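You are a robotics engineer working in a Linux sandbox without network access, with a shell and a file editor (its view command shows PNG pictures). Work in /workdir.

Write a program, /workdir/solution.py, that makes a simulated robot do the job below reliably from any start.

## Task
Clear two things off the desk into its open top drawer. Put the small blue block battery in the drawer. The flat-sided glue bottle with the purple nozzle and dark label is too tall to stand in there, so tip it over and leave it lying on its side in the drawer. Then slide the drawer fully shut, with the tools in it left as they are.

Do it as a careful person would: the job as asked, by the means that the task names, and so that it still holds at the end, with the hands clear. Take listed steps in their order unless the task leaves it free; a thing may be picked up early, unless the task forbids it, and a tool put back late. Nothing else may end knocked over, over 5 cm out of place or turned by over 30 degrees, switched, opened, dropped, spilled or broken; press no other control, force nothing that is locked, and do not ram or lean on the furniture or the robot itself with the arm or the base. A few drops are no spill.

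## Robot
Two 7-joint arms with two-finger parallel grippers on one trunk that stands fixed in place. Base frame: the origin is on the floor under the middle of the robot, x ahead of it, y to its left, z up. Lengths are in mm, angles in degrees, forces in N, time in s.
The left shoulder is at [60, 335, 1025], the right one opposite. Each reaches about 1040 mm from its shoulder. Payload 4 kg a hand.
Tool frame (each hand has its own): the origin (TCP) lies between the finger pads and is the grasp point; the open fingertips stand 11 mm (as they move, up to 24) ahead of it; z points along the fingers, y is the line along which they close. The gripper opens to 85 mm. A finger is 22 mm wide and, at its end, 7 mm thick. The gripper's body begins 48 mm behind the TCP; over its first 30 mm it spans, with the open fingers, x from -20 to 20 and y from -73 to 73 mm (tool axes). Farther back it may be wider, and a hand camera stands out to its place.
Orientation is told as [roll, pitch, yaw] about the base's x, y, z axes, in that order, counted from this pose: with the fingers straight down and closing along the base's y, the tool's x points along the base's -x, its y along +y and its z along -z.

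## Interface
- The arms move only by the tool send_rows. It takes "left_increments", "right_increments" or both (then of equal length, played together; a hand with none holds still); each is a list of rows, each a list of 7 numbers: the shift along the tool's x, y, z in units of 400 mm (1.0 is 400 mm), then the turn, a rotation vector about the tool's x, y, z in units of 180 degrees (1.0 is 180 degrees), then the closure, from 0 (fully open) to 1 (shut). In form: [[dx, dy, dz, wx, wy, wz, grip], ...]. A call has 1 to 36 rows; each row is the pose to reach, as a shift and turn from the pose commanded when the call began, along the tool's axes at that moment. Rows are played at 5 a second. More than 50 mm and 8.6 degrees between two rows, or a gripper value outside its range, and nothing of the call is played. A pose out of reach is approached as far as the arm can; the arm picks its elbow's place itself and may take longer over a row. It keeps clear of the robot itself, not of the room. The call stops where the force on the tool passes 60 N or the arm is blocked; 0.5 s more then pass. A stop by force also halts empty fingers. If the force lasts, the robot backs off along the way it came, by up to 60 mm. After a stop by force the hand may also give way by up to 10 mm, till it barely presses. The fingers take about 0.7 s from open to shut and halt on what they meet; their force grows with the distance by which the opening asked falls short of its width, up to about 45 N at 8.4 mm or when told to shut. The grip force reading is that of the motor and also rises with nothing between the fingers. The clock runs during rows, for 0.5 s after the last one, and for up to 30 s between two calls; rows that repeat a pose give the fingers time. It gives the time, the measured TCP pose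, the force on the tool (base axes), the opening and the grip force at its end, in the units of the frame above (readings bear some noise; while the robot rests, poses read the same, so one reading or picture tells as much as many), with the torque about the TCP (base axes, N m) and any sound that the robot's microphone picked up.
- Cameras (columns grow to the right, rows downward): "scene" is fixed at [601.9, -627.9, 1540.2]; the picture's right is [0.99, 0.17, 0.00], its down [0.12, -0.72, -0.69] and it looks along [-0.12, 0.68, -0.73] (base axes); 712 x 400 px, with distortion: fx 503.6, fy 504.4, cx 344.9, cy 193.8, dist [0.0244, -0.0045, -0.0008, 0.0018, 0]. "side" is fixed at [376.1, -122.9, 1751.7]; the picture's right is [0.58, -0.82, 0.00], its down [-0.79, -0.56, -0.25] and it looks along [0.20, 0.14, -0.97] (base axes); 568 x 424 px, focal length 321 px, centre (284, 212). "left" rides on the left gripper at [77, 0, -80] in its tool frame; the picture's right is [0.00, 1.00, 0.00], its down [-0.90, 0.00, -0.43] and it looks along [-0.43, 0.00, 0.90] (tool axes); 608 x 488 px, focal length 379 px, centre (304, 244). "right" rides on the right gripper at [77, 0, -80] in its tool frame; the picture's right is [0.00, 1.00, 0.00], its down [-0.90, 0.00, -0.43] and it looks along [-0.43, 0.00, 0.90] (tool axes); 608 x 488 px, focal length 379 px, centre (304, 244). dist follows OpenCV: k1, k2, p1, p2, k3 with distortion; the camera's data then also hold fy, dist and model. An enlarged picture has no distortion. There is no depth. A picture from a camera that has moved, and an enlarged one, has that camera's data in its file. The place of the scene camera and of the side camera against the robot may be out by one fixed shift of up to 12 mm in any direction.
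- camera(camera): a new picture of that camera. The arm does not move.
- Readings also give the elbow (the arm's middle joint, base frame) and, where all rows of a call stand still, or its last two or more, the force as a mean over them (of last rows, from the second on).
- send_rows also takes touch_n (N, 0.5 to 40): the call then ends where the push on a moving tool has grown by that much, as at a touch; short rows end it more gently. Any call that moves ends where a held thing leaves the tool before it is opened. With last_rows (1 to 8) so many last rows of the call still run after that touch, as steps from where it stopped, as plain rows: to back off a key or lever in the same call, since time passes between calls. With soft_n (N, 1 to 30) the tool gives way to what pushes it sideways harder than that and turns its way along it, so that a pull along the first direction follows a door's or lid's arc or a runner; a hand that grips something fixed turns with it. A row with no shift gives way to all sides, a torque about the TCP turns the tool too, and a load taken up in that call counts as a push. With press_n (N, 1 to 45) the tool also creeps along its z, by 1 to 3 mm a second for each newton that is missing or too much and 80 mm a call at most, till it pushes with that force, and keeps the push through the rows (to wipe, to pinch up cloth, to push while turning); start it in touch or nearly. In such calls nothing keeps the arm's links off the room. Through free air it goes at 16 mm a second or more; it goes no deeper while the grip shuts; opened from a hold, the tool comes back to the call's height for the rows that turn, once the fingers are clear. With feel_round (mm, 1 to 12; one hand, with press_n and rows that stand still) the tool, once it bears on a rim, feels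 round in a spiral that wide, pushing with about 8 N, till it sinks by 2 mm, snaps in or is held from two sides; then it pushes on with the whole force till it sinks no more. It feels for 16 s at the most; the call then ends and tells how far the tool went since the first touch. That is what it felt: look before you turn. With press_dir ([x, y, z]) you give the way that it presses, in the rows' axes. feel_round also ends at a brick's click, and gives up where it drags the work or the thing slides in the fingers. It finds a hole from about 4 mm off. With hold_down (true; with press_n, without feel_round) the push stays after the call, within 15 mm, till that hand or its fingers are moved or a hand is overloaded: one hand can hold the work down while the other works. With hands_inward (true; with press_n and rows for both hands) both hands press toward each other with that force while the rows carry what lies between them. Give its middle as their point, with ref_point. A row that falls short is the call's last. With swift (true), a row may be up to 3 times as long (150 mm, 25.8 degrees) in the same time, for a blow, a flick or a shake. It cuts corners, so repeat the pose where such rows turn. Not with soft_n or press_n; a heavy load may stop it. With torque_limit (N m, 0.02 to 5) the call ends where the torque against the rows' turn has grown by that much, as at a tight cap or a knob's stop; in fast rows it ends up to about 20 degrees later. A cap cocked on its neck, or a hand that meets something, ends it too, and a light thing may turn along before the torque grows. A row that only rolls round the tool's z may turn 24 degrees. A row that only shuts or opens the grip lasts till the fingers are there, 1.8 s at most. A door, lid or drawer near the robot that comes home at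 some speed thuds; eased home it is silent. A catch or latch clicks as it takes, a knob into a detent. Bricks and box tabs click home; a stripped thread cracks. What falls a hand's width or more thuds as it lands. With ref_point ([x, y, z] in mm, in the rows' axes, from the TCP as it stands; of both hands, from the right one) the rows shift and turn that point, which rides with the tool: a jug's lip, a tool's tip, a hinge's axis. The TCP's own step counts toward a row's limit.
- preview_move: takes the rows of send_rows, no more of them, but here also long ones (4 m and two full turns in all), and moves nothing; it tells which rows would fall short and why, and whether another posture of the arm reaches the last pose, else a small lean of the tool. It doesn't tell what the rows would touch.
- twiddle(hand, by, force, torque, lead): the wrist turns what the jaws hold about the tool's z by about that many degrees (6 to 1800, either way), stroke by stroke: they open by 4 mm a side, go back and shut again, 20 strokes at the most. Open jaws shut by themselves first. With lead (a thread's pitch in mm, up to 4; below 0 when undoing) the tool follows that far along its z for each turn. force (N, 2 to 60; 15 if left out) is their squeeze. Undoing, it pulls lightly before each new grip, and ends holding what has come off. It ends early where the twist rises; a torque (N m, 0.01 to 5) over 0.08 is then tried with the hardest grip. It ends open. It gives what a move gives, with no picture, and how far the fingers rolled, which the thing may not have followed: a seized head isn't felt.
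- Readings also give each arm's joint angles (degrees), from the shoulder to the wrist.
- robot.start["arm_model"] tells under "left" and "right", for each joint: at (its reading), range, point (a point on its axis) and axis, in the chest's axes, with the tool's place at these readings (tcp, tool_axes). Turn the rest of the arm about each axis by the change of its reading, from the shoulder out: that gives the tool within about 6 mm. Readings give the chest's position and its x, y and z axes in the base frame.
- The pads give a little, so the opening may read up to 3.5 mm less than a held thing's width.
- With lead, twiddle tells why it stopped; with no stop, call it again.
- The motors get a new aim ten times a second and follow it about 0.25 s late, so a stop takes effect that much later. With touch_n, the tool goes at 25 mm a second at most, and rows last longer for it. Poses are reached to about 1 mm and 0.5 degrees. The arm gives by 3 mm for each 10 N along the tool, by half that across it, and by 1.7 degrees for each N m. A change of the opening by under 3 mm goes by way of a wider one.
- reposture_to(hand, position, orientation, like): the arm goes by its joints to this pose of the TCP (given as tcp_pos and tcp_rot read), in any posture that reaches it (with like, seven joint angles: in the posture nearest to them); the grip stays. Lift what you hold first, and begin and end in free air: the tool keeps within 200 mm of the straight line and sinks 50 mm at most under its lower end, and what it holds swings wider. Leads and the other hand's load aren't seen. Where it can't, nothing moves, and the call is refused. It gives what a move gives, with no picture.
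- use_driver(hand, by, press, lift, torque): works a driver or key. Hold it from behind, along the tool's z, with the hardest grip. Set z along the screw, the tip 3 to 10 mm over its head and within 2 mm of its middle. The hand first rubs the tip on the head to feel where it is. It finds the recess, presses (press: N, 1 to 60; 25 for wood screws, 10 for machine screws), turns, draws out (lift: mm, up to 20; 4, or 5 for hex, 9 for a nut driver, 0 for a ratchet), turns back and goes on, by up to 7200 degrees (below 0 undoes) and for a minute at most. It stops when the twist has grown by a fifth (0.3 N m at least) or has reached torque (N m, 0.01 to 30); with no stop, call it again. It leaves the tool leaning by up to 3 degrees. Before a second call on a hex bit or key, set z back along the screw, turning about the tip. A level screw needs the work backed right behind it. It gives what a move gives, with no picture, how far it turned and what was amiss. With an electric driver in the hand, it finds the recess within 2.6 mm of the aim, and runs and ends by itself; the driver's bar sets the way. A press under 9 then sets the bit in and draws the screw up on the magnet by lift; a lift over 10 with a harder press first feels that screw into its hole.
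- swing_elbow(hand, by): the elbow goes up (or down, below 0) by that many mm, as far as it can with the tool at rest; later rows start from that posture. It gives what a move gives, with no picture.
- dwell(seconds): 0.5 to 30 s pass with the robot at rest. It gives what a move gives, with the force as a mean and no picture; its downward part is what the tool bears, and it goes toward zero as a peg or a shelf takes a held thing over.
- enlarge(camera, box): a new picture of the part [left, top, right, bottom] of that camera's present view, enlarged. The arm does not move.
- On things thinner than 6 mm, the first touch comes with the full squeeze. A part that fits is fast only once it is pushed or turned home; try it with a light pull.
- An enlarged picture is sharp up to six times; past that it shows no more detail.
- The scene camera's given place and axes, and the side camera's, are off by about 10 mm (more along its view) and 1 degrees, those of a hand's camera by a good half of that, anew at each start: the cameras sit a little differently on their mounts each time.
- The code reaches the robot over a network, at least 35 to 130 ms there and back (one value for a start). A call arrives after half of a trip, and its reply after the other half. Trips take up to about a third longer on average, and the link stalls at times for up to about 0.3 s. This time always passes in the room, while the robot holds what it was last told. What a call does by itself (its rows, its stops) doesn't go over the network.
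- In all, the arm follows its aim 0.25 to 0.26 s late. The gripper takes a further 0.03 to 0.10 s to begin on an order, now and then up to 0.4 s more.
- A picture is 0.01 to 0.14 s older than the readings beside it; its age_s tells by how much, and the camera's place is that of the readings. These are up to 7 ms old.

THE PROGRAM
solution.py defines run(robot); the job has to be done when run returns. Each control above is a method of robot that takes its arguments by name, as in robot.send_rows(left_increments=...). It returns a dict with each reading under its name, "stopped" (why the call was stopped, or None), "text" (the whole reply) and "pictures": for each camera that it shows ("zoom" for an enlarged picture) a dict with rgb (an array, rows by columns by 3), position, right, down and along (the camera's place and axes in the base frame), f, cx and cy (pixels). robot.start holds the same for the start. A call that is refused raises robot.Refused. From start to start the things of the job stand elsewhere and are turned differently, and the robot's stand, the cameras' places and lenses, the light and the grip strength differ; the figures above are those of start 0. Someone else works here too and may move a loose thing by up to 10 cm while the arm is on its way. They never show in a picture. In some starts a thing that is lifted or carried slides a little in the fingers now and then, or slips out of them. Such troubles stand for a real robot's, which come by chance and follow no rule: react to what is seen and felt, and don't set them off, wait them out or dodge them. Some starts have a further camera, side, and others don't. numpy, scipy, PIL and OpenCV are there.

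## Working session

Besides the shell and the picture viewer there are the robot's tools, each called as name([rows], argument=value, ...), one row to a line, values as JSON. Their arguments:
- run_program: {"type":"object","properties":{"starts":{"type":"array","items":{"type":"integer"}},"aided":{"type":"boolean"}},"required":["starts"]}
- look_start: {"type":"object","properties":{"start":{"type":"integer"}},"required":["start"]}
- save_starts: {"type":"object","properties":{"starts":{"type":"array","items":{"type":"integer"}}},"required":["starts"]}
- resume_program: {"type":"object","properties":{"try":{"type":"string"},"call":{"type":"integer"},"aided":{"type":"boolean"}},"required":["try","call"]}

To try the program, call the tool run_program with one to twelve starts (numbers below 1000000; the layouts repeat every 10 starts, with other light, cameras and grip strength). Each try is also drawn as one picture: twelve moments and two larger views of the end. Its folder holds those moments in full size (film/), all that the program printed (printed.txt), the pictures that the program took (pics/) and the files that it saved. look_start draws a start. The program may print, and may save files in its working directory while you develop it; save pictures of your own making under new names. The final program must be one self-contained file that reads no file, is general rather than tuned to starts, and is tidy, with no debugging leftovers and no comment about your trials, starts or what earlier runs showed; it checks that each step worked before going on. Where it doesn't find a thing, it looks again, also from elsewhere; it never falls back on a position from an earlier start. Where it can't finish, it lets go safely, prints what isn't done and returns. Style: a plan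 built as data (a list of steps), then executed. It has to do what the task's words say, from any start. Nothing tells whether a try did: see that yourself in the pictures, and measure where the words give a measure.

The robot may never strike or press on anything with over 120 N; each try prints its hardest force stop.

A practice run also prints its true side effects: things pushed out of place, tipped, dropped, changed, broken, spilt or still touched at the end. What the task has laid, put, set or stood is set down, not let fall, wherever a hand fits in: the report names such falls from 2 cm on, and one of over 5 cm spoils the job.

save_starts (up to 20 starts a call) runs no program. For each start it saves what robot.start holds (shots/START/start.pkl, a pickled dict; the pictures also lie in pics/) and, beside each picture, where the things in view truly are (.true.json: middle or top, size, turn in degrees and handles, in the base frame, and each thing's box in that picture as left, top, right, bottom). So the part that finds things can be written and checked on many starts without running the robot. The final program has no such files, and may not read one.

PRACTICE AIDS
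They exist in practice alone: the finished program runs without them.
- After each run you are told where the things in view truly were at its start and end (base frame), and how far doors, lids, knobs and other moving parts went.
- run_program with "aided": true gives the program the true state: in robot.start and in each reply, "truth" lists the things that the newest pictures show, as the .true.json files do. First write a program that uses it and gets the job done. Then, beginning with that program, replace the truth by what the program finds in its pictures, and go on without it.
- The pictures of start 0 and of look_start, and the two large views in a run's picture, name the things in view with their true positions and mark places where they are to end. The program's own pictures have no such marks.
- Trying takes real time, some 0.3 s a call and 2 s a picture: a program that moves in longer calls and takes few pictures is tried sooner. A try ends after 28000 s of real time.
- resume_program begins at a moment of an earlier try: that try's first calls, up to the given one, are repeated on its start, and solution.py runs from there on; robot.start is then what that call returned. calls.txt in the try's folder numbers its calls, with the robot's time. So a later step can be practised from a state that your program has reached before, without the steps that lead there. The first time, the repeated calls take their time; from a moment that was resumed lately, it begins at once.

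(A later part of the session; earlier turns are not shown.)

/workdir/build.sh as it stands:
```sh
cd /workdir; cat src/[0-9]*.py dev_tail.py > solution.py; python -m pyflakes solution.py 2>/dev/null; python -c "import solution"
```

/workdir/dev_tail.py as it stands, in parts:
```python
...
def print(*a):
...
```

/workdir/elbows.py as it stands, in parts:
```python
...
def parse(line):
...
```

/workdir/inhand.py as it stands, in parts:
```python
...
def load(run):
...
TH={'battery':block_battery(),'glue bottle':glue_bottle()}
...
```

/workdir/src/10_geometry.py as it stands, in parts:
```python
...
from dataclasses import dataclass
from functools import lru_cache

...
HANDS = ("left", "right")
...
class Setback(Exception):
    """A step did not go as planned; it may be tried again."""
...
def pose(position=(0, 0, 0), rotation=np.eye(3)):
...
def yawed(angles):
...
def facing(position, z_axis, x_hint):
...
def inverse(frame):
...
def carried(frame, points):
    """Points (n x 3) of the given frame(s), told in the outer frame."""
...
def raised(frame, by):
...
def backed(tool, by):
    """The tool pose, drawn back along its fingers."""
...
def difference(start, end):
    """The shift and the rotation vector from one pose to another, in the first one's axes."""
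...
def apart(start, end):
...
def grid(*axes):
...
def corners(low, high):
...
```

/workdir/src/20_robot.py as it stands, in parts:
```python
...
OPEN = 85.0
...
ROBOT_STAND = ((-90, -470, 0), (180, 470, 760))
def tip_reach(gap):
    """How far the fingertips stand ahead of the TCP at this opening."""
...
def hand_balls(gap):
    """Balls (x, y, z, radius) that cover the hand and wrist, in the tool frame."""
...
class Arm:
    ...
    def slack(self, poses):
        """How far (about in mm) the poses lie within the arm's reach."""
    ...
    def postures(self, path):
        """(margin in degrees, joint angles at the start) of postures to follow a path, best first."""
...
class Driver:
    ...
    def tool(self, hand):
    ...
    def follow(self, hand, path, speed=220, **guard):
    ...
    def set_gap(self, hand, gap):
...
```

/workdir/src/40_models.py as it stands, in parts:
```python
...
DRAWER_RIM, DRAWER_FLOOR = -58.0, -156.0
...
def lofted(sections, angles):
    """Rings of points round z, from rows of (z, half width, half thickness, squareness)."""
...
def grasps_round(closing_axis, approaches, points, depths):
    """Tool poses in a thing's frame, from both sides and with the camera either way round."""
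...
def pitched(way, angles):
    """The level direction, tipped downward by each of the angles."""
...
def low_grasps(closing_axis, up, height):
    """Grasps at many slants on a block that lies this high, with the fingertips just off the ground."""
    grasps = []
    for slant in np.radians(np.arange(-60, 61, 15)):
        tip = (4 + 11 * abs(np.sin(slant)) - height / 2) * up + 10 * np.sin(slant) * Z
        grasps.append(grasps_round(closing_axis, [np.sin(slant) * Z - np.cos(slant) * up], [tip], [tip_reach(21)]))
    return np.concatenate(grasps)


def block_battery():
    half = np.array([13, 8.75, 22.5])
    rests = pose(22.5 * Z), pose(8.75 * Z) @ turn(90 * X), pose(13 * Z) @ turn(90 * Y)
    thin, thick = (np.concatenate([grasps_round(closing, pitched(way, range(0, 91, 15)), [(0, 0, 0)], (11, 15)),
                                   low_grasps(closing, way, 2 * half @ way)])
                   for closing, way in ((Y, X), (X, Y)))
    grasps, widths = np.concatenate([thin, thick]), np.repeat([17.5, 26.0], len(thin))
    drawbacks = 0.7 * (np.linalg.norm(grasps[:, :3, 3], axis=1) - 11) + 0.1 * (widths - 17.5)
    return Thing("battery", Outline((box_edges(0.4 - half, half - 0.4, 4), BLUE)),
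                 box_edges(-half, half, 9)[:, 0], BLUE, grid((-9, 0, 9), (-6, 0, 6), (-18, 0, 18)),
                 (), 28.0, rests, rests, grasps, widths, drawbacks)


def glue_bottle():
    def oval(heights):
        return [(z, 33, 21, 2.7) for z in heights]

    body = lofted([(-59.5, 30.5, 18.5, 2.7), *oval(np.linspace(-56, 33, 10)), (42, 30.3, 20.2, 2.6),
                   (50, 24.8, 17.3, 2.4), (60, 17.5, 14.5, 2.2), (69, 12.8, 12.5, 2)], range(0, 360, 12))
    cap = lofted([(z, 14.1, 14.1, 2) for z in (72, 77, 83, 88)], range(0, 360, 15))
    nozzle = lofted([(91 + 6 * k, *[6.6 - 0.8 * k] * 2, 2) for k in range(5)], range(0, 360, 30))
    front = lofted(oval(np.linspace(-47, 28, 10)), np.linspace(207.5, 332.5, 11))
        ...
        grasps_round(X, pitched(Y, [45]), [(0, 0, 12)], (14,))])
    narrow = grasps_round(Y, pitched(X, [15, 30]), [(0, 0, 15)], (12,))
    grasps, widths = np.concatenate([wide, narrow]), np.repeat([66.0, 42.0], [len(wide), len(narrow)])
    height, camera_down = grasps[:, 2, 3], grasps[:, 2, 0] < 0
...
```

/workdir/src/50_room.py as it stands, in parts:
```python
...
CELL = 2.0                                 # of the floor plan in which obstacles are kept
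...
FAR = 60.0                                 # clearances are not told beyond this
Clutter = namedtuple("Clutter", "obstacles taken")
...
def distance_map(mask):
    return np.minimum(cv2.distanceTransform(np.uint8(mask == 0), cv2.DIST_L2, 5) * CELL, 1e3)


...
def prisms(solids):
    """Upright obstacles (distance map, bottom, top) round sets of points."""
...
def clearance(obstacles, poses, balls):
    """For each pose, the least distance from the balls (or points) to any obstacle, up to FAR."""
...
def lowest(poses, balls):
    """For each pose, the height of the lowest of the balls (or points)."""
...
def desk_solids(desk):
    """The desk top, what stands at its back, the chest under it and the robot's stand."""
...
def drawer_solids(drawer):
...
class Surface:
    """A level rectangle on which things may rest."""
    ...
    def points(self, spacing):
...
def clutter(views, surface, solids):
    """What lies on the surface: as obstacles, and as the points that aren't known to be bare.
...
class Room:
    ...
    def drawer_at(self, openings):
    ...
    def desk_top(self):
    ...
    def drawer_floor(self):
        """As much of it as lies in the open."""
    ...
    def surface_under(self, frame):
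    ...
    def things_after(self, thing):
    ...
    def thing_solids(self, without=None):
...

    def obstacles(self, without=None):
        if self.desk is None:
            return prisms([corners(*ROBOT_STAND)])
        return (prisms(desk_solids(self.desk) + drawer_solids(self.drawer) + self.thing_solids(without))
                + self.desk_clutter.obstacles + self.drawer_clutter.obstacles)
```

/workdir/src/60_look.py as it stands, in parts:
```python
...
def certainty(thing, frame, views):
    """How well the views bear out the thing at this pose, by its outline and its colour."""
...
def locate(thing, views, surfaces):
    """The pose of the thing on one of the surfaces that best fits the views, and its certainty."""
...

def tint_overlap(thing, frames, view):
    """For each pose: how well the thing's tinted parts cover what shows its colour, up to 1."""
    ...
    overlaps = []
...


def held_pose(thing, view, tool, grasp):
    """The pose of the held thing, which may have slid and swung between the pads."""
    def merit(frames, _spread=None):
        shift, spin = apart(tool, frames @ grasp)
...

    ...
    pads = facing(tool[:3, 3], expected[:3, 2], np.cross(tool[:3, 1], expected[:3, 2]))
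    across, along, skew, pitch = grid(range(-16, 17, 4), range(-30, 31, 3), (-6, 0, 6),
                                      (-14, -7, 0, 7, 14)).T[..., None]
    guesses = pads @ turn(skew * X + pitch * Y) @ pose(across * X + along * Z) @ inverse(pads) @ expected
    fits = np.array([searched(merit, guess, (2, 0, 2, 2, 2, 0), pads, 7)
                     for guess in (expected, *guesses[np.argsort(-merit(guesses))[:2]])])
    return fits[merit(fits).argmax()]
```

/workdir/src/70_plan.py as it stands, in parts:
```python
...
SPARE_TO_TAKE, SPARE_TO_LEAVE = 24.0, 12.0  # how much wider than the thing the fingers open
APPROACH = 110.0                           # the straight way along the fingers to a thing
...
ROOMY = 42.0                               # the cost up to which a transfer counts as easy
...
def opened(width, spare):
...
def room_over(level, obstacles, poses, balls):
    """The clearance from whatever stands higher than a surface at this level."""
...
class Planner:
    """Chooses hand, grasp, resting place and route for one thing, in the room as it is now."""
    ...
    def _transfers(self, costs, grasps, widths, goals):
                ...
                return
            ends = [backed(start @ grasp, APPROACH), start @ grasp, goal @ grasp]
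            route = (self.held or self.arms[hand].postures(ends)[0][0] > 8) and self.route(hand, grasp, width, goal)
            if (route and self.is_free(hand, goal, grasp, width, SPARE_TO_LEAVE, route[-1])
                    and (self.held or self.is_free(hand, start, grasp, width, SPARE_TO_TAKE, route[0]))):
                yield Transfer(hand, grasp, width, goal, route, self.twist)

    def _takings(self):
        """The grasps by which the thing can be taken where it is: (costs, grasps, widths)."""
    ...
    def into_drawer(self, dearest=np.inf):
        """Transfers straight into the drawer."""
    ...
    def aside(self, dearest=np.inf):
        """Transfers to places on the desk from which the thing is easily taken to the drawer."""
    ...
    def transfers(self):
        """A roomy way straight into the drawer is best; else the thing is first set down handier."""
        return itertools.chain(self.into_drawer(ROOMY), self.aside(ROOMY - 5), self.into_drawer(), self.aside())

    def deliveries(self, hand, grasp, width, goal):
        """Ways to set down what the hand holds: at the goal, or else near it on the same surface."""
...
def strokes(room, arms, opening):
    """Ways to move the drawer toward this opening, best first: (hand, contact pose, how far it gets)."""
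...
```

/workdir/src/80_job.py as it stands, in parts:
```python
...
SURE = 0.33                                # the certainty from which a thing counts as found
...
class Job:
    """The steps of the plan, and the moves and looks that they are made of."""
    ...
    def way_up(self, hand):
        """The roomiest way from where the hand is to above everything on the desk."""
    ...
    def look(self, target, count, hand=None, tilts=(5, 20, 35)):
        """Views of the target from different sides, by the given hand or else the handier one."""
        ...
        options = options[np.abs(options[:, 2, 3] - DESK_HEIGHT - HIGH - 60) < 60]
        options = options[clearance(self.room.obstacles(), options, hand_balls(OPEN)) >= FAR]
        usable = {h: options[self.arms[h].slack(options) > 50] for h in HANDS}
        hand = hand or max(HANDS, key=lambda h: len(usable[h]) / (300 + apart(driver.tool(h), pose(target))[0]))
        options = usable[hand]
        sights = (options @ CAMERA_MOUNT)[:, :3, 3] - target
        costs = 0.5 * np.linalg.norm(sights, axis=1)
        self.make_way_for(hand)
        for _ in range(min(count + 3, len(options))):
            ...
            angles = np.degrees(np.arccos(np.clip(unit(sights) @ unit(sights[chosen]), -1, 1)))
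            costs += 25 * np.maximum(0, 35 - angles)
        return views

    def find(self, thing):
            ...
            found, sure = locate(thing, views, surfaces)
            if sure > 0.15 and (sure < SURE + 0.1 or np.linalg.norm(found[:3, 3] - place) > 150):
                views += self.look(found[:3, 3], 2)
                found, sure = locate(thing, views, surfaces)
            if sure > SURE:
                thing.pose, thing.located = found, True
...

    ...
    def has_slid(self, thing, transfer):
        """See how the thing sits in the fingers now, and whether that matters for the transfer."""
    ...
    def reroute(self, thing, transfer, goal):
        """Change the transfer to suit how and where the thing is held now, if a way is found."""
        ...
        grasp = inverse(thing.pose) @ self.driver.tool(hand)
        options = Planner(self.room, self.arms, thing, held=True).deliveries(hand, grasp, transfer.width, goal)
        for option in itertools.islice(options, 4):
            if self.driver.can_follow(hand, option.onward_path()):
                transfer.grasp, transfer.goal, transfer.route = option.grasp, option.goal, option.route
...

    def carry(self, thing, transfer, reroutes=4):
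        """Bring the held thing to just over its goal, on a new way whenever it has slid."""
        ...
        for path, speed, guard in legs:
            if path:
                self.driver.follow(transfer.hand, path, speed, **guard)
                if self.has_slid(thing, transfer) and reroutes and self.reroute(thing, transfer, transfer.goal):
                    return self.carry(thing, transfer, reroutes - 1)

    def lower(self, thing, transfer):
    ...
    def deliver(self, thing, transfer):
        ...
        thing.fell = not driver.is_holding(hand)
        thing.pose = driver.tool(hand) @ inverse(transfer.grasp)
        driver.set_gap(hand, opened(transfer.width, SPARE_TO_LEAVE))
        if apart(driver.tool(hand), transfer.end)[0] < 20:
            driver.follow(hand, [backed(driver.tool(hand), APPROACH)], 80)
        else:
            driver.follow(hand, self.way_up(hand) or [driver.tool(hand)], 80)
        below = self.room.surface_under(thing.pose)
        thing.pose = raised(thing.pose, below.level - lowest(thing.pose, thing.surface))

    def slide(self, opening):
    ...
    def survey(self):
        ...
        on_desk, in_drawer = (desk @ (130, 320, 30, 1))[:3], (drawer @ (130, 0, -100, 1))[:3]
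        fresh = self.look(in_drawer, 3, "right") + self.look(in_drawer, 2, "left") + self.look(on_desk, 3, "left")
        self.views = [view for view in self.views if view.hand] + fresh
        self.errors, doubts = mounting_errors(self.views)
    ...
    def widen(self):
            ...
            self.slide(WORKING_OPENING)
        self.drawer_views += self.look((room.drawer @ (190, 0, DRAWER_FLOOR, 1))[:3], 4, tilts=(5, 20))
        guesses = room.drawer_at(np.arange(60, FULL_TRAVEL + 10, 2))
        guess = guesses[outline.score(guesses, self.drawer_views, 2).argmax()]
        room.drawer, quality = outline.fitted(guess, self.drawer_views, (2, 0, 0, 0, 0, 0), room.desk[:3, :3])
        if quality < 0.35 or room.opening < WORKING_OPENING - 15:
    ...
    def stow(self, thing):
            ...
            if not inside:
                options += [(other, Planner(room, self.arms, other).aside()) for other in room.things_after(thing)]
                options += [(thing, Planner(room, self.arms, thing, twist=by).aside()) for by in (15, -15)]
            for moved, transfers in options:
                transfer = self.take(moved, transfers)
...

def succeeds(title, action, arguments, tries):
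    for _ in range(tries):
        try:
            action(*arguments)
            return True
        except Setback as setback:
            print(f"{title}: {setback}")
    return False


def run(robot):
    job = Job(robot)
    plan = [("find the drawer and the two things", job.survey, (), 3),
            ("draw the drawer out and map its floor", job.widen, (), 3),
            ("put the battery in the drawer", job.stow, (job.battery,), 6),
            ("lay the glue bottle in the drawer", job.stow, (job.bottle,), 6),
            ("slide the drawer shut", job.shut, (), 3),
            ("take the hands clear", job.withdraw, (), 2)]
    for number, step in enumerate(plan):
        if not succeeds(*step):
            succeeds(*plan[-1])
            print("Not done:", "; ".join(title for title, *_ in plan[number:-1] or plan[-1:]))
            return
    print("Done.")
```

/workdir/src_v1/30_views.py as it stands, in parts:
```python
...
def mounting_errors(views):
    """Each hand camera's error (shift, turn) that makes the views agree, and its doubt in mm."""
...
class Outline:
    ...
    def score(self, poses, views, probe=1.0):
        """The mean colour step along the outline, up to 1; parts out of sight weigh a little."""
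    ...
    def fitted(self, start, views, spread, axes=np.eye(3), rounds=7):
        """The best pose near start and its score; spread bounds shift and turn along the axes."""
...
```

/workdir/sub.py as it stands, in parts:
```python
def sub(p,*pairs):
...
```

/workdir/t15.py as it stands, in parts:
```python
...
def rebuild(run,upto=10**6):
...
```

View /workdir/viz/s.png

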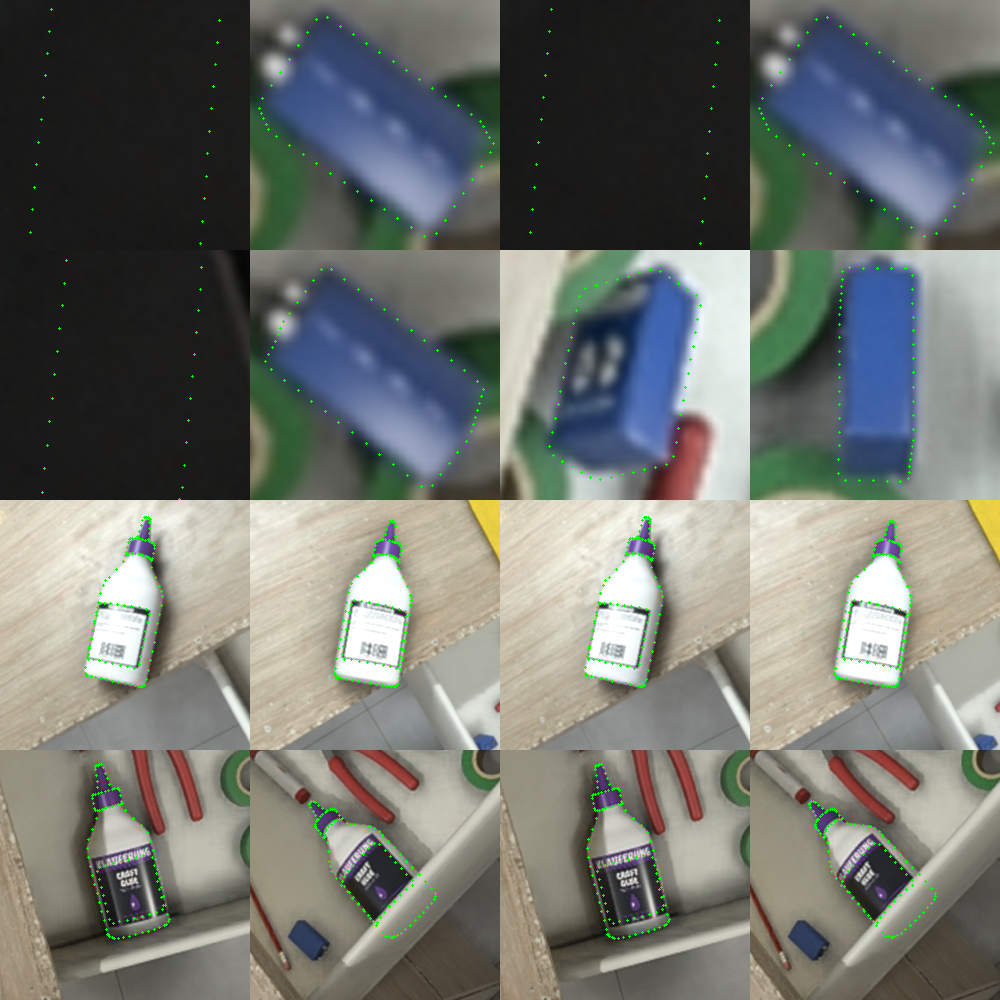

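```bash
cd /workdir && cat > t21.py <<'EOF'
from t15 import *
import dev
def variants(B):
    half = np.array([13, 8.75, 22.5])
    ends=np.concatenate([grasps_round(Z,[np.cos(a)*w+np.sin(a)*np.cross(Z,w)],[(0,0,0)],(h,)) for w,h in((X,14),(Y,18.5)) for a in np.radians([-20,0,20])])
    return ends
rng=np.random.default_rng(0); stats=[]
for s in list(range(11,19))+[20]:
    R,arms,B,G,V=rebuild(f'009_start{s}',62); later=[v for v in V if v.x['desk'] is not None]; p0=later[0].x['poses']; G.pose=p0[1]
    g0,w0,d0=B.grasps,B.widths,B.drawbacks; e=variants(B); n=0
    while n<25:
        spot=(R.drawer@(rng.uniform(120,350),rng.uniform(-100,168),DRAWER_FLOOR,1))[:3]
        B.pose=pose(spot)@yawed(rng.uniform(0,360))@B.rests[rng.integers(0,3)]
        if room_over(R.drawer_floor.level,R.obstacles(B),B.pose[None],B.surface)[0]<1: continue
        n+=1; res=[]
        for ends,spare in((0,24),(1,24),(0,12),(1,12)):
            B.grasps,B.widths,B.drawbacks=(np.concatenate([g0,e]),np.r_[w0,np.full(len(e),46.)],np.r_[d0,np.full(len(e),8.)]) if ends else (g0,w0,d0)
            dev.SPARE_TO_TAKE=spare
            res.append(len(Planner(R,arms,B)._takings()[1])>0)
        stats.append(res+[(inverse(R.drawer)@B.pose)[0,3],(inverse(R.drawer)@B.pose)[1,3]])
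stats=np.array(stats); print(stats[:,:4].mean(0)*100); print(stats[stats[:,3]==0][:,4:].round().T)
EOF
time python t21.py
```

```text
[44.  57.8 51.6 62.7]
[[ 267.  307.  312.  213.  337.  146.  343.  325.  304.  334.  324.  292.  211.  304.  349.  302.  282.  217.  277.  349.  293.  160.  126.  302.  332.  327.  344.  337.  279.  173.  322.  166.
   309.  347.  321.  123.  219.  299.  185.  223.  229.  218.  183.  300.  339.  313.  315.  331.  330.  348.  309.  317.  225.  123.  138.  138.  298.  329.  331.  273.  129.  337.  316.  311.
   294.  122.  330.  341.  268.  321.  291.  327.  333.  321.  343.  340.  269.  334.  121.  123.  338.  272.  140.  194.]
 [ -28.  145.  111.  -47.   -2.   95.  -96.  120.  148.  -82.  -39.  131.  144.   29.  109.  114.  120.   57.  121.   -6.   18.   81.  -56.   49.  -59.   -8.  -71.  -56.  145.   86.  140.   71.
     7.   15.  152.   29.   37.  133.   96.    9.  -42.   67.  151.   27.  -92.  -96.  -63.  -22.  108.  -96.  140. -100.   61.  -56.  -72.  106.   91.  122.  -60.   95.  -50.  -70.  119.    6.
    59.  110.  -59.  -56.  -28.  134.  112.  -33.  127.  -25.  -29.  138.   -1.  -13.   10.   84.   -2.  145.  132.  145.]]
real	2m21.469s
user	2m22.129s
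sys	0m3.720s
```

```bash
cd /workdir && cat sub.py; cat > t22.py <<'EOF'
from dev import *
dense=np.vstack([lofted([(z,33,21,2.7) for z in np.linspace(-59.5,33,30)]+[(42, 30.3, 20.2, 2.6),(50, 24.8, 17.3, 2.4), (60, 17.5, 14.5, 2.2), (69, 12.8, 12.5, 2)]+[(z,14.1,14.1,2) for z in (72,77,83,88)]+[(91+6*k,*[6.6-.8*k]*2,2) for k in range(5)],range(0,360,10)).reshape(-1,3)])
body = [((-20, -40, -100), (20, 40, -48)), ((-55, -18, -119), (-30, 18, -82)),((66, -13, -114), (99, 13, -82)), ((35, -47, -165), (80, 47, -140))]
for z in (15,5,0,-5,-10):
  for dep in (6,12):
    for pitch in (8,15,30):
        for g in grasps_round(Y,pitched(X,[pitch]),[(0,0,z)],(dep,))[::2]:
            if g[2,0]<0: continue
            p=carried(inverse(g),dense); d=[np.linalg.norm(np.maximum(np.maximum(np.subtract(lo,p),p-np.array(hi)),0),axis=1).min() for lo,hi in body]
            print(z,dep,pitch,'tcp z %.0f'%g[2,3],np.round(d),'height %.0f'%lowest(pose(60*Z)@g,hand_balls(66.)))
EOF
python t22.py; grep -h "took glue" runs/0{08,09,12,13}*/log.txt | grep -o "w[0-9]* grasp [^g]*" | sort | uniq -c | sort -rn | head -50
```

```text
def sub(p,*pairs):
    s=open(p).read()
    for a,b in pairs:
        assert s.count(a)==1,(p,a,s.count(a))
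        s=s.replace(a,b)
    open(p,'w').write(s)
15 6 8 tcp z 16 [ 19.  58.  64. 113.] height 33
15 6 15 tcp z 17 [ 17.  60.  55. 111.] height 45
15 6 30 tcp z 18 [14. 58. 35. 93.] height 60
15 12 8 tcp z 17 [ 25.  64.  70. 119.] height 34
15 12 15 tcp z 18 [ 23.  66.  61. 117.] height 46
15 12 30 tcp z 21 [20. 63. 41. 99.] height 63
5 6 8 tcp z 6 [ 18.  58.  62. 110.] height 23
5 6 15 tcp z 7 [ 15.  60.  53. 107.] height 35
5 6 30 tcp z 8 [ 9. 58. 30. 89.] height 50
5 12 8 tcp z 7 [ 24.  64.  68. 116.] height 24
5 12 15 tcp z 8 [ 21.  66.  59. 113.] height 36
5 12 30 tcp z 11 [15. 63. 36. 95.] height 53
0 6 8 tcp z 1 [ 18.  58.  59. 109.] height 18
0 6 15 tcp z 2 [ 14.  60.  52. 106.] height 30
0 6 30 tcp z 3 [ 7. 58. 28. 87.] height 45
0 12 8 tcp z 2 [ 24.  64.  65. 115.] height 19
0 12 15 tcp z 3 [ 20.  66.  58. 112.] height 31
0 12 30 tcp z 6 [13. 63. 34. 93.] height 48
-5 6 8 tcp z -4 [ 18.  58.  57. 108.] height 13
-5 6 15 tcp z -3 [ 14.  60.  50. 105.] height 25
-5 6 30 tcp z -2 [ 6. 58. 25. 86.] height 40
-5 12 8 tcp z -3 [ 24.  64.  62. 114.] height 14
-5 12 15 tcp z -2 [ 20.  66.  56. 111.] height 26
-5 12 30 tcp z 1 [12. 63. 31. 92.] height 43
-10 6 8 tcp z -9 [ 18.  58.  54. 107.] height 8
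-10 6 15 tcp z -8 [ 14.  60.  49. 103.] height 20
-10 6 30 tcp z -7 [ 4. 58. 24. 85.] height 35
-10 12 8 tcp z -8 [ 24.  64.  60. 113.] height 9
-10 12 15 tcp z -7 [ 20.  66.  55. 109.] height 21
-10 12 30 tcp z -4 [10. 63. 30. 91.] height 38
      6 w66 grasp [  0.   4. -11.] [-0.  -1.  -0.1] cam 1.0 
      4 w66 grasp [ 0. -4. -1.] [ 0.   1.  -0.1] cam 1.0 
      4 w42 grasp [-12.   0.  18.] [ 1.   0.  -0.3] cam 1.0 
      3 w66 grasp [  0.  -3. -10.] [ 0.   0.9 -0.5] cam -0.9 
      3 w66 grasp [  0.   4. -11.] [-0.  -1.  -0.3] cam 1.0 
      3 w66 grasp [  0.   3. -10.] [-0.  -0.9 -0.5] cam 0.9 
      2 w66 grasp [ 0.  4. -1.] [-0.  -0.9 -0.4] cam 0.9 
      2 w66 grasp [  0.  -4. -11.] [ 0.   1.  -0.3] cam 1.0 
      2 w66 grasp [  0.  -4. -11.] [ 0.   1.  -0.1] cam 1.0 
      1 w66 grasp [0. 4. 7.] [-0.  -1.   0.3] cam 1.0 
      1 w66 grasp [ 0. 10. 22.] [-0.  -0.7 -0.7] cam 0.7 
      1 w66 grasp [ 0. 10. 22.] [-0.  -0.7 -0.7] cam -0.7 
      1 w66 grasp [ 0. -4. -2.] [0. 1. 0.] cam 1.0 
      1 w66 grasp [ 0. -4. -1.] [ 0.   1.  -0.3] cam 1.0 
      1 w66 grasp [ 0. -4.  8.] [0. 1. 0.] cam 1.0 
      1 w66 grasp [ 0. -4.  7.] [0.  1.  0.3] cam 1.0 
      1 w66 grasp [ 0.  3. 10.] [-0.  -0.9 -0.5] cam -0.9 
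      1 w66 grasp [ 0.  3. -0.] [-0.  -0.9 -0.5] cam -0.9 
      1 w66 grasp [  0.  -4. -13.] [0.  1.  0.3] cam -1.0 
      1 w66 grasp [  0.  -3. -30.] [0.  0.5 0.9] cam 0.5 
      1 w66 grasp [  0.   4. -12.] [-0. -1.  0.] cam 1.0 
      1 w66 grasp [  0.   4. -11.] [-0.  -0.9 -0.4] cam 0.9 
      1 w42 grasp [12. -0. 18.] [-1.   0.  -0.3] cam 1.0 
      1 w42 grasp [-10.   0.  21.] [ 0.9  0.  -0.5] cam 0.9 
```

```bash
cd /workdir && cp -r src src_v2 && python - <<'EOF'
from sub import sub
sub('src/40_models.py',
("""    narrow = grasps_round(Y, pitched(X, [15, 30]), [(0, 0, 15)], (12,))
""","""    narrow = grasps_round(Y, pitched(X, [15, 30]), [(0, 0, 0), (0, 0, 15)], (9,))
"""),
("""    thin, thick = (np.concatenate([grasps_round(closing, pitched(way, range(0, 91, 15)), [(0, 0, 0)], (11, 15)),
                                   low_grasps(closing, way, 2 * half @ way)])
                   for closing, way in ((Y, X), (X, Y)))
    grasps, widths = np.concatenate([thin, thick]), np.repeat([17.5, 26.0], len(thin))
    drawbacks = 0.7 * (np.linalg.norm(grasps[:, :3, 3], axis=1) - 11) + 0.1 * (widths - 17.5)
""","""    sets = [(grasps_round(closing, pitched(way, range(0, 91, 15)), [(0, 0, 0)], (11, 15)), closing)
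            for closing, way in ((Y, X), (X, Y))]
    sets += [(low_grasps(closing, up, 2 * half @ up), closing)
             for closing, up in ((Y, X), (X, Y), (Z, X), (Z, Y))]
    grasps = np.concatenate([grasps for grasps, _ in sets])
    widths = np.concatenate([np.full(len(grasps), 2 * half @ closing) for grasps, closing in sets])
    drawbacks = 0.7 * (np.linalg.norm(grasps[:, :3, 3], axis=1) - 11) + 0.01 * (widths - 17.5) ** 2
"""),
("""    grasps = []
    for slant in np.radians(np.arange(-60, 61, 15)):
        tip = (4 + 11 * abs(np.sin(slant)) - height / 2) * up + 10 * np.sin(slant) * Z
        grasps.append(grasps_round(closing_axis, [np.sin(slant) * Z - np.cos(slant) * up], [tip], [tip_reach(21)]))
    return np.concatenate(grasps)
""","""    sideways, grasps = np.abs(np.cross(closing_axis, up)), []
    for slant in np.radians(np.arange(-60, 61, 15)):
        tip = (4 + 11 * abs(np.sin(slant)) - height / 2) * up + 10 * np.sin(slant) * sideways
        way = np.sin(slant) * sideways - np.cos(slant) * up
        grasps.append(grasps_round(closing_axis, [way], [tip], [tip_reach(21)]))
    return np.concatenate(grasps)
"""))
sub('src/60_look.py',
("""def tint_overlap(""","""def locate_askew(thing, views, surfaces):
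    \"\"\"The same for a thing that may lie on, or lean against, something else.\"\"\"
    flat, sure = locate(thing, views, surfaces)
    if flat is None:
        return None, 0.0
    rough, _ = max((thing.outline.fitted(raised(flat, by), views, (6, 6, 8, 16, 16, 10), rounds=10)
                    for by in (0, 15)), key=lambda fit: fit[1])
    askew, _ = thing.outline.fitted(rough, views, (1.5, 1.5, 2, 5, 5, 4))
    surer = certainty(thing, askew, views)
    return (askew, surer) if surer > sure + 0.07 else (flat, sure)


def tint_overlap("""),
("""    \"\"\"The pose of the held thing, which may have slid and swung between the pads.\"\"\"
""","""    \"\"\"The pose of the held thing, which may have slid and swung between the pads, if it is in sight.\"\"\"
"""),
("""    across, along, skew, pitch = grid(range(-16, 17, 4), range(-30, 31, 3), (-6, 0, 6),
                                      (-14, -7, 0, 7, 14)).T[..., None]
""","""    across, along, skew, pitch = grid(range(-16, 17, 4), range(-42, 10, 3), (-16, -8, 0, 8, 16),
                                      (-14, -7, 0, 7, 14)).T[..., None]
"""),
("""    return fits[merit(fits).argmax()]
""","""    merits = merit(fits)
    return fits[merits.argmax()] if merits.max() > 0.35 else expected
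"""))
sub('src/80_job.py',
("""        costs = 0.5 * np.linalg.norm(sights, axis=1)
""","""        unblocked = clearance(furniture, facing(target, sights, Y), grid([0], [0], range(60, 260, 15)))
        costs = 0.5 * np.linalg.norm(sights, axis=1) - 10 * np.minimum(unblocked, 30)
"""),
("""        options = options[clearance(self.room.obstacles(), options, hand_balls(OPEN)) >= FAR]
""","""        options = options[clearance(self.room.obstacles(), options, hand_balls(OPEN)) >= FAR]
        furniture = prisms(self.room.furniture())
"""),
("""            costs += 25 * np.maximum(0, 35 - angles)
        return views
""","""            costs += 25 * np.maximum(0, 35 - angles)
        return views
"""),
("""            if sure > 0.15 and (sure < SURE + 0.1 or np.linalg.norm(found[:3, 3] - place) > 150):
                views += self.look(found[:3, 3], 2)
                found, sure = locate(thing, views, surfaces)
""","""            doubtful = thing.fell or sure < SURE + 0.1 or np.linalg.norm(found[:3, 3] - place) > 150
            if sure > 0.15 and doubtful:
                views += self.look(found[:3, 3], 2)
                found, sure = locate_askew(thing, views, surfaces)
"""),
("""        thing.pose = driver.tool(hand) @ inverse(transfer.grasp)
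        driver.set_gap(hand, opened(transfer.width, SPARE_TO_LEAVE))
        if apart(driver.tool(hand), transfer.end)[0] < 20:
            driver.follow(hand, [backed(driver.tool(hand), APPROACH)], 80)
        else:
            driver.follow(hand, self.way_up(hand) or [driver.tool(hand)], 80)
        below = self.room.surface_under(thing.pose)
        thing.pose = raised(thing.pose, below.level - lowest(thing.pose, thing.surface))
""","""        left = driver.tool(hand) @ inverse(transfer.grasp)
        thing.pose = raised(left, self.room.surface_under(left).level - lowest(left, thing.surface))
        driver.set_gap(hand, opened(transfer.width, SPARE_TO_LEAVE))
        if apart(driver.tool(hand), transfer.end)[0] < 20:
            driver.follow(hand, [backed(driver.tool(hand), APPROACH)], 80)
        else:
            driver.follow(hand, self.way_up(hand) or [driver.tool(hand)], 80)
"""),
("""        self.drawer_views += self.look((room.drawer @ (190, 0, DRAWER_FLOOR, 1))[:3], 4, tilts=(5, 20))
""","""        self.drawer_views += self.look((room.drawer @ (190, 0, DRAWER_FLOOR, 1))[:3], 4, tilts=(5, 20))
        if len(self.drawer_views) < 2:
            raise Setback("no hand can look into the drawer")
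"""))
sub('src/50_room.py',
("""    def obstacles(self, without=None):
        if self.desk is None:
            return prisms([corners(*ROBOT_STAND)])
        return (prisms(desk_solids(self.desk) + drawer_solids(self.drawer) + self.thing_solids(without))
                + self.desk_clutter.obstacles + self.drawer_clutter.obstacles)
""","""    def furniture(self):
        if self.desk is None:
            return [corners(*ROBOT_STAND)]
        return desk_solids(self.desk) + drawer_solids(self.drawer)

    def obstacles(self, without=None):
        return (prisms(self.furniture() + self.thing_solids(without))
                + self.desk_clutter.obstacles + self.drawer_clutter.obstacles)
"""))
EOF
sh build.sh; cat > t23.py <<'EOF'
from t15 import *
G=TH['glue bottle']
for run in ('013_start25','009_start15','013_start29','013_start21','013_start22'):
    V,D=load(run)
    g0=None
    for v in V:
        if v.x.get('hold') and v.x['hold'][0]=='glue bottle':
            g=v.x['hold'][1]; t=v.x['tool']; t0=time.time()
            if run=='013_start25' and v.x['n']<160: g0=g if g0 is None else g0; g=g0
            P=held_pose(G,v,t,g); d=difference(t@inverse(g),P)
            if np.abs(np.r_[d]).max()>4 or np.abs(np.r_[d]).max()<1e-6: print(run,v.x['n'],round(v.gap),'%.2f %.2f'%(tint_overlap(G,P[None],v)[0],G.outline.score(P[None],[v],1.5)[0]),np.r_[d],'%.1f'%(time.time()-t0))
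R,arms,B,G,V=rebuild('013_start26',113)
W=[v for v in V if v.x['n'] in (102,105,110,113)]
B.pose,c=locate_askew(B,W,(R.desk_top,R.drawer_floor)); print(B.pose,c)
P=Planner(R,arms,B); c,g,w=P._takings(); print(len(g),w,c.min((0,2)) if len(g) else 0)
t=next(P.into_drawer(),None); print(t and (t.hand,t.width))
EOF
python t23.py
```

```text
013_start25 140 40 0.42 0.43 [-12.   13.5 -28.3  16.2  -8.7  -0.8] 2.2
013_start25 143 40 0.42 0.45 [-11.5  13.  -28.3  15.6  -9.1  -0.6] 1.9
013_start25 146 40 0.42 0.44 [-11.9  13.3 -27.4  16.   -9.   -0.7] 2.1
013_start25 149 40 0.38 0.47 [ -3.2  10.6 -19.1  14.7 -14.6   0.2] 2.1
013_start25 153 42 0.49 0.57 [-16.9  10.7 -27.   13.7  -3.4  -0.4] 2.2
009_start15 91 44 0.66 0.59 [-11.2  11.8 -19.2  17.6   2.3  -0.3] 2.2
009_start15 94 35 0.52 0.44 [  3.2   0.3 -30.8   0.3   0.1  -0. ] 1.9
009_start15 128 65 0.03 0.63 [-0.   4.9 -1.9 -0.8 -0.   0. ] 1.8
009_start15 130 65 0.03 0.55 [-0.   4.5 -1.8 -0.8 -0.  -0. ] 2.1
013_start29 181 65 0.00 0.11 [0. 0. 0. 0. 0. 0.] 1.6
013_start21 165 65 0.73 0.50 [  0.1   0.2 -19.5   0.6  -0.6  -0. ] 1.5
013_start21 168 64 0.75 0.47 [ -0.1   0.6 -17.2   0.3   0.2   0. ] 1.4
013_start22 102 41 0.58 0.61 [  2.    0.4 -19.6   0.6  -0.1  -0. ] 1.5
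013_start22 166 65 0.74 0.53 [ -0.    4.1 -15.    1.4   0.1  -0. ] 1.7
013_start22 199 65 0.84 0.51 [  0.   -4.1 -20.3  -2.1  -0.2  -0. ] 2.1
013_start22 227 66 0.74 0.50 [ 0.  -4.5 -0.2 -1.6  0.2  0. ] 2.7
013_start22 229 66 0.53 0.51 [ 0.  -4.1  0.2  4.9  0.2  0. ] 2.7
013_start22 231 66 0.49 0.52 [  0.1 -14.2  -0.8  -1.    0.5  -0. ] 2.5
[[   0.2   -0.9   -0.4  570.7]
 [  -0.5   -0.5    0.7 -116.4]
 [  -0.9    0.    -0.5  618.2]
 [   0.     0.     0.     1. ]] 0.6872994400427128
0 [] 0
None
```

```bash
cd /workdir && python show.py 009_start16 78 84 | grep -v "^\[" | cut -c1-200; cat > solution.py <<'EOF'
def run(robot):
    robot.camera(camera="left")
    robot.dwell(seconds=1)
EOF
```

```text
      191.4 [634.3 247.  785.7] [ -0.4  -0.1 -37. ] F [-0.2 -0.9 -0.1] q [ -18   66  -59   74 -124  -70   -6] el [ 421  454 1198] 
      195.2 [635.4 244.2 985.5] [  0.3   0.1 -36.9] F [ 0.  -0.1 -0.5] q [ -15   53  -64   58 -134  -92    2] el [ 378  424 1283] 
      197.5 [610.4 199.8 984.6] [ -0.6   0.1 -40.1] F [ 0.7 -2.6 -1.4] q [ -13   52  -66   62 -135  -90   -1] el [ 378  411 1292] heard: thud stopped in row 9 (left hand): the held thing left the tool
      198.7 [610.7 202.8 985.6] [ -0.3   0.2 -39.8] F [0.4 1.1 0.7] q [ -13   52  -66   62 -134  -90   -1] el [ 377  413 1287] 
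      200.0 [610.7 202.8 985.6] [ -0.3   0.2 -39.8] F [0.2 0.8 0.3] q [ -13   52  -66   62 -134  -90   -1] el [ 377  413 1287] 
      201.4 [610.7 202.8 985.6] [ -0.3   0.2 -39.8] F [-0.4  0.  -0.2] q [ -13   52  -66   62 -134  -90   -1] el [ 377  413 1287] 
      204.0 [ 610.   202.6 1075.1] [ -0.3   0.2 -39.8] F [0.1 0.7 0.5] q [  -8   48  -66   47 -136 -103    4] el [ 366  384 1308] 
```

resume_program(try="009_start16", call=84)

```text
start 16: the program ran to its end; ended at 205 s after 2 calls; force stops 0; side effects: none; picture: runs/015_start16/film.png
truly, at the start (base frame, mm): block battery middle [635.0, 246.0, 774.0], turned -37.0 degrees; top desk drawer floor top [750.0, -57.0, 594.0], turned -45.0 degrees; glue bottle middle [730.0, 146.0, 837.0], turned -139.0 degrees; top desk drawer middle [752.0, -54.0, 621.0], slid to 300.0 (shut 0.0, open 380.0); battery tester middle [779.0, 430.0, 764.0], turned -42.0 degrees; tester slider middle [809.0, 416.0, 773.0], slid to -0.0 (shut 0.0, open 14.0)
truly, at the end (base frame, mm): block battery middle [584.0, 269.0, 774.0], turned -39.0 degrees; top desk drawer floor top [700.0, -106.0, 594.0], turned -45.0 degrees; glue bottle middle [730.0, 146.0, 837.0], turned -139.0 degrees; top desk drawer middle [702.0, -104.0, 621.0], slid to 369.8 (shut 0.0, open 380.0); tester slider middle [809.0, 416.0, 773.0], slid to -0.0 (shut 0.0, open 14.0); battery tester middle [779.0, 430.0, 764.0], turned -42.0 degrees
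truly, parts that move: top desk drawer slides from 0 (shut) to 380 (open) mm: 300 at the start, 300 to 369.8 on the way, 369.8 at the end; tester slider slides from 0 (shut) to 14 (open) mm: -0 at the start, -0 to -0 on the way, -0 at the end; sprung jaw slides from 0 (shut) to 3 (open) mm: -0 at the start, -0 to -0 on the way, -0 at the end
```

```bash
cd /workdir && sh build.sh; cat > t24.py <<'EOF'
from t15 import *
import scipy; print(scipy.__version__)
R,arms,B,G,V=rebuild('013_start26',62); later=[v for v in V if v.x['desk'] is not None]; B.pose,G.pose=later[0].x['poses']
def attempt(name,f):
    try: r=f(); print(name,'ok',r if not isinstance(r,np.ndarray) else r.shape)
    except Exception as e: print(name,'FAILS',repr(e))
attempt('apart',lambda:apart(np.eye(4),np.zeros((0,4,4))))
full=Clutter(R.drawer_clutter.obstacles,R.drawer_floor.points(2).reshape(-1,3)); keep=R.drawer_clutter
R.drawer_clutter=full
for T in (B,G):
    attempt('no drawer spots',lambda:next(Planner(R,arms,T).transfers(),None))
    attempt('no deliveries',lambda:next(Planner(R,arms,T,held=True).deliveries('left',T.grasps[0],T.widths[0],raised(R.drawer,-150)),None))
R.drawer_clutter=keep; keep=R.desk_clutter
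R.desk_clutter=Clutter(keep.obstacles,R.desk_top.points(2).reshape(-1,3))
attempt('no desk spots',lambda:next(Planner(R,arms,G).aside(),None))
R.desk_clutter=keep
p=G.pose; G.pose=pose((900,900,0))@p
attempt('far',lambda:next(Planner(R,arms,G).transfers(),None)); G.pose=p
d,w=R.desk,R.drawer; R.desk=pose((1500,0,0))@d; R.drawer=pose((1500,0,0))@w
attempt('strokes',lambda:(next(strokes(R,arms,0),None),next(strokes(R,arms,372),None))); R.desk,R.drawer=d,w
R.drawer=R.drawer_at(2)
attempt('strokes shut',lambda:(next(strokes(R,arms,372),None),next(strokes(R,arms,0),[None])[0])); R.drawer=w
attempt('locate',lambda:(locate(B,[],(R.desk_top,)),locate_askew(B,[],(R.desk_top,))))
attempt('clutter unseen',lambda:len(clutter(V[:2],Surface(pose((-2000,0,0))@R.desk,(0,0),(100,100)),[]).taken))
attempt('clutter bare',lambda:len(clutter(V[:8],Surface(R.desk,(20,330),(120,430)),[]).obstacles))
attempt('errors',lambda:mounting_errors([])[1])
EOF
python t24.py 2>&1 | cut -c1-200; cat src/[0-9]*.py > /tmp/f.py; python -m pyflakes /tmp/f.py; awk 'length>110{print FILENAME": "FNR": "length}' src/*.py; awk 'length>100' /tmp/f.py | wc -l; python -m pycodestyle --max-line-length=110 /tmp/f.py 2>&1 | head
```

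```text
all:673: RuntimeWarning: overflow encountered in multiply
1.16.1
apart ok (array([], dtype=float64), array([], dtype=float64))
no drawer spots ok None
no deliveries ok None
no drawer spots ok None
no deliveries ok None
no desk spots ok None
far ok None
strokes ok (None, None)
strokes shut ok (None, 'left')
locate ok ((None, 0.0), (None, 0.0))
clutter unseen ok 2500
clutter bare ok 0
errors ok {'left': np.float64(4.47213595499958), 'right': np.float64(4.47213595499958)}
src/70_plan.py: 200: 116
src/70_plan.py: 239: 112
src/80_job.py: 91: 112
src/80_job.py: 195: 111
src/80_job.py: 210: 112
src/80_job.py: 285: 114
src/80_job.py: 330: 115
68
python3.13: No module named pycodestyle
python3.13: No module named pyflakes
```

```bash
cd /workdir && python - <<'EOF'
from sub import sub
sub('src/50_room.py',
("""    return np.minimum(cv2.distanceTransform(np.uint8(mask == 0), cv2.DIST_L2, 5) * CELL, 1e3)
""","""    return np.minimum(cv2.distanceTransform(np.uint8(mask == 0), cv2.DIST_L2, 5), 500) * CELL
"""))
sub('src/70_plan.py',
("""            ends = [backed(start @ grasp, APPROACH), start @ grasp, goal @ grasp]
            route = (self.held or self.arms[hand].postures(ends)[0][0] > 8) and self.route(hand, grasp, width, goal)
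""","""            ends = [backed(start @ grasp, APPROACH), start @ grasp, goal @ grasp]
            if not self.held and self.arms[hand].postures(ends)[0][0] <= 8:
                continue
            route = self.route(hand, grasp, width, goal)
"""),
("""        return itertools.chain(self.into_drawer(ROOMY), self.aside(ROOMY - 5), self.into_drawer(), self.aside())
""","""        return itertools.chain(self.into_drawer(ROOMY), self.aside(ROOMY - 5),
                               self.into_drawer(), self.aside())
"""))
sub('src/80_job.py',
("""        usable = {h: options[self.arms[h].slack(options) > 50] for h in HANDS}
        hand = hand or max(HANDS, key=lambda h: len(usable[h]) / (300 + apart(driver.tool(h), pose(target))[0]))
""","""        usable = {h: options[self.arms[h].slack(options) > 50] for h in HANDS}
        handiness = {h: len(usable[h]) / (300 + apart(driver.tool(h), pose(target))[0]) for h in HANDS}
        hand = hand or max(HANDS, key=handiness.get)
"""),
("""        furniture = prisms(self.room.furniture())
""",""),
("""        unblocked = clearance(furniture, facing(target, sights, Y), grid([0], [0], range(60, 260, 15)))
""","""        unblocked = clearance(prisms(self.room.furniture()), facing(target, sights, Y),
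                              grid([0], [0], range(60, 260, 15)))
"""),
("""        options = Planner(self.room, self.arms, thing, held=True).deliveries(hand, grasp, transfer.width, goal)
        for option in itertools.islice(options, 4):
""","""        planner = Planner(self.room, self.arms, thing, held=True)
        for option in itertools.islice(planner.deliveries(hand, grasp, transfer.width, goal), 4):
"""),
("""            if path:
                self.driver.follow(transfer.hand, path, speed, **guard)
                if self.has_slid(thing, transfer) and reroutes and self.reroute(thing, transfer, transfer.goal):
                    return self.carry(thing, transfer, reroutes - 1)
""","""            if not path:
                continue
            self.driver.follow(transfer.hand, path, speed, **guard)
            if self.has_slid(thing, transfer) and reroutes and self.reroute(thing, transfer, transfer.goal):
                self.carry(thing, transfer, reroutes - 1)
                return
"""),
("""        fresh = self.look(in_drawer, 3, "right") + self.look(in_drawer, 2, "left") + self.look(on_desk, 3, "left")
""","""        fresh = [*self.look(in_drawer, 3, "right"), *self.look(in_drawer, 2, "left"),
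                 *self.look(on_desk, 3, "left")]
"""),
("""                options += [(other, Planner(room, self.arms, other).aside()) for other in room.things_after(thing)]
""","""                options += [(other, Planner(room, self.arms, other).aside())
                            for other in room.things_after(thing)]
"""),
("""def succeeds(title, action, arguments, tries):
    for _ in range(tries):
        try:
            action(*arguments)
            return True
        except Setback as setback:
            print(f"{title}: {setback}")
    return False


def run(robot):
    job = Job(robot)
    plan = [("find the drawer and the two things", job.survey, (), 3),
            ("draw the drawer out and map its floor", job.widen, (), 3),
            ("put the battery in the drawer", job.stow, (job.battery,), 6),
            ("lay the glue bottle in the drawer", job.stow, (job.bottle,), 6),
            ("slide the drawer shut", job.shut, (), 3),
            ("take the hands clear", job.withdraw, (), 2)]
    for number, step in enumerate(plan):
        if not succeeds(*step):
            succeeds(*plan[-1])
            print("Not done:", "; ".join(title for title, *_ in plan[number:-1] or plan[-1:]))
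            return
    print("Done.")
""","""# -------------------------------------------------------------------------------------- plan

Step = namedtuple("Step", "title action tries")      # an action raises Setback unless it has worked


def succeeds(step):
    for _ in range(step.tries):
        try:
            step.action()
            return True
        except Setback as setback:
            print(f"{step.title}: {setback}")
    return False


def run(robot):
    job = Job(robot)
    plan = [Step("find the drawer and the two things", job.survey, 3),
            Step("draw the drawer out and map its floor", job.widen, 3),
            Step("put the battery in the drawer", partial(job.stow, job.battery), 6),
            Step("lay the glue bottle in the drawer", partial(job.stow, job.bottle), 6),
            Step("slide the drawer shut", job.shut, 3)]
    ending = Step("take the hands clear", job.withdraw, 2)

    undone = list(itertools.dropwhile(succeeds, plan))
    if not succeeds(ending):
        undone.append(ending)
    print("Not done: " + "; ".join(step.title for step in undone) if undone else "Done.")
"""))
sub('src/10_geometry.py',("from functools import lru_cache","from functools import lru_cache, partial"))
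EOF
cat > lint.py <<'EOF'
import ast,glob,re,collections
src=''.join(open(f).read() for f in sorted(glob.glob('src/[0-9]*.py'))); tree=ast.parse(src)
words=collections.Counter(re.findall(r'[A-Za-z_]\w*',src))
for n in ast.walk(tree):
    if isinstance(n,(ast.FunctionDef,ast.ClassDef)) and words[n.name]<2: print('unused def',n.name)
    if isinstance(n,ast.Name) and isinstance(n.ctx,ast.Store) and words[n.id]<2: print('unused',n.id)
    if isinstance(n,ast.alias) and words[n.asname or n.name]<2: print('unused import',n.name)
    if isinstance(n,ast.FunctionDef):
        loads={m.id for m in ast.walk(n) if isinstance(m,ast.Name) and isinstance(m.ctx,ast.Load)}
        st={m.id for m in ast.walk(n) if isinstance(m,ast.Name) and isinstance(m.ctx,ast.Store)}|{a.arg for a in n.args.args}
        for x in st-loads-{'_','self','_spread'}: print('unused local',n.name,x)
L=src.split('\n')
for i,l in enumerate(L):
    if len(l)>110: print('long',i+1,len(l),l.strip()[:50])
    if l.startswith('# ----') and (L[i-1] or L[i-2] or not L[i-3] or L[i+1]): print('spacing',i+1,l[-12:])
    if l!=l.rstrip(): print('trailing',i+1)
print(len(L),'lines')
EOF
python lint.py; sh build.sh
```

```text
unused def run
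spacing 514 ----- models
1684 lines
```

```bash
cd /workdir && python - <<'EOF'
from sub import sub
sub('src/80_job.py',
("""def run(robot):
""","""def execute(steps):
    \"\"\"Do the steps in order, up to the first that fails.  Returns those that are not done.\"\"\"
    for number, step in enumerate(steps):
        if not succeeds(step):
            return steps[number:]
    return []


def run(robot):
"""),
("""    ending = Step("take the hands clear", job.withdraw, 2)

    undone = list(itertools.dropwhile(succeeds, plan))
    if not succeeds(ending):
        undone.append(ending)
""","""    ending = [Step("take the hands clear", job.withdraw, 2)]
    undone = execute(plan) + execute(ending)
"""))
s=open('src/40_models.py').read(); open('src/40_models.py','w').write('\n'+s)
EOF
python lint.py; sh build.sh
```

```text
unused def run
1690 lines
```

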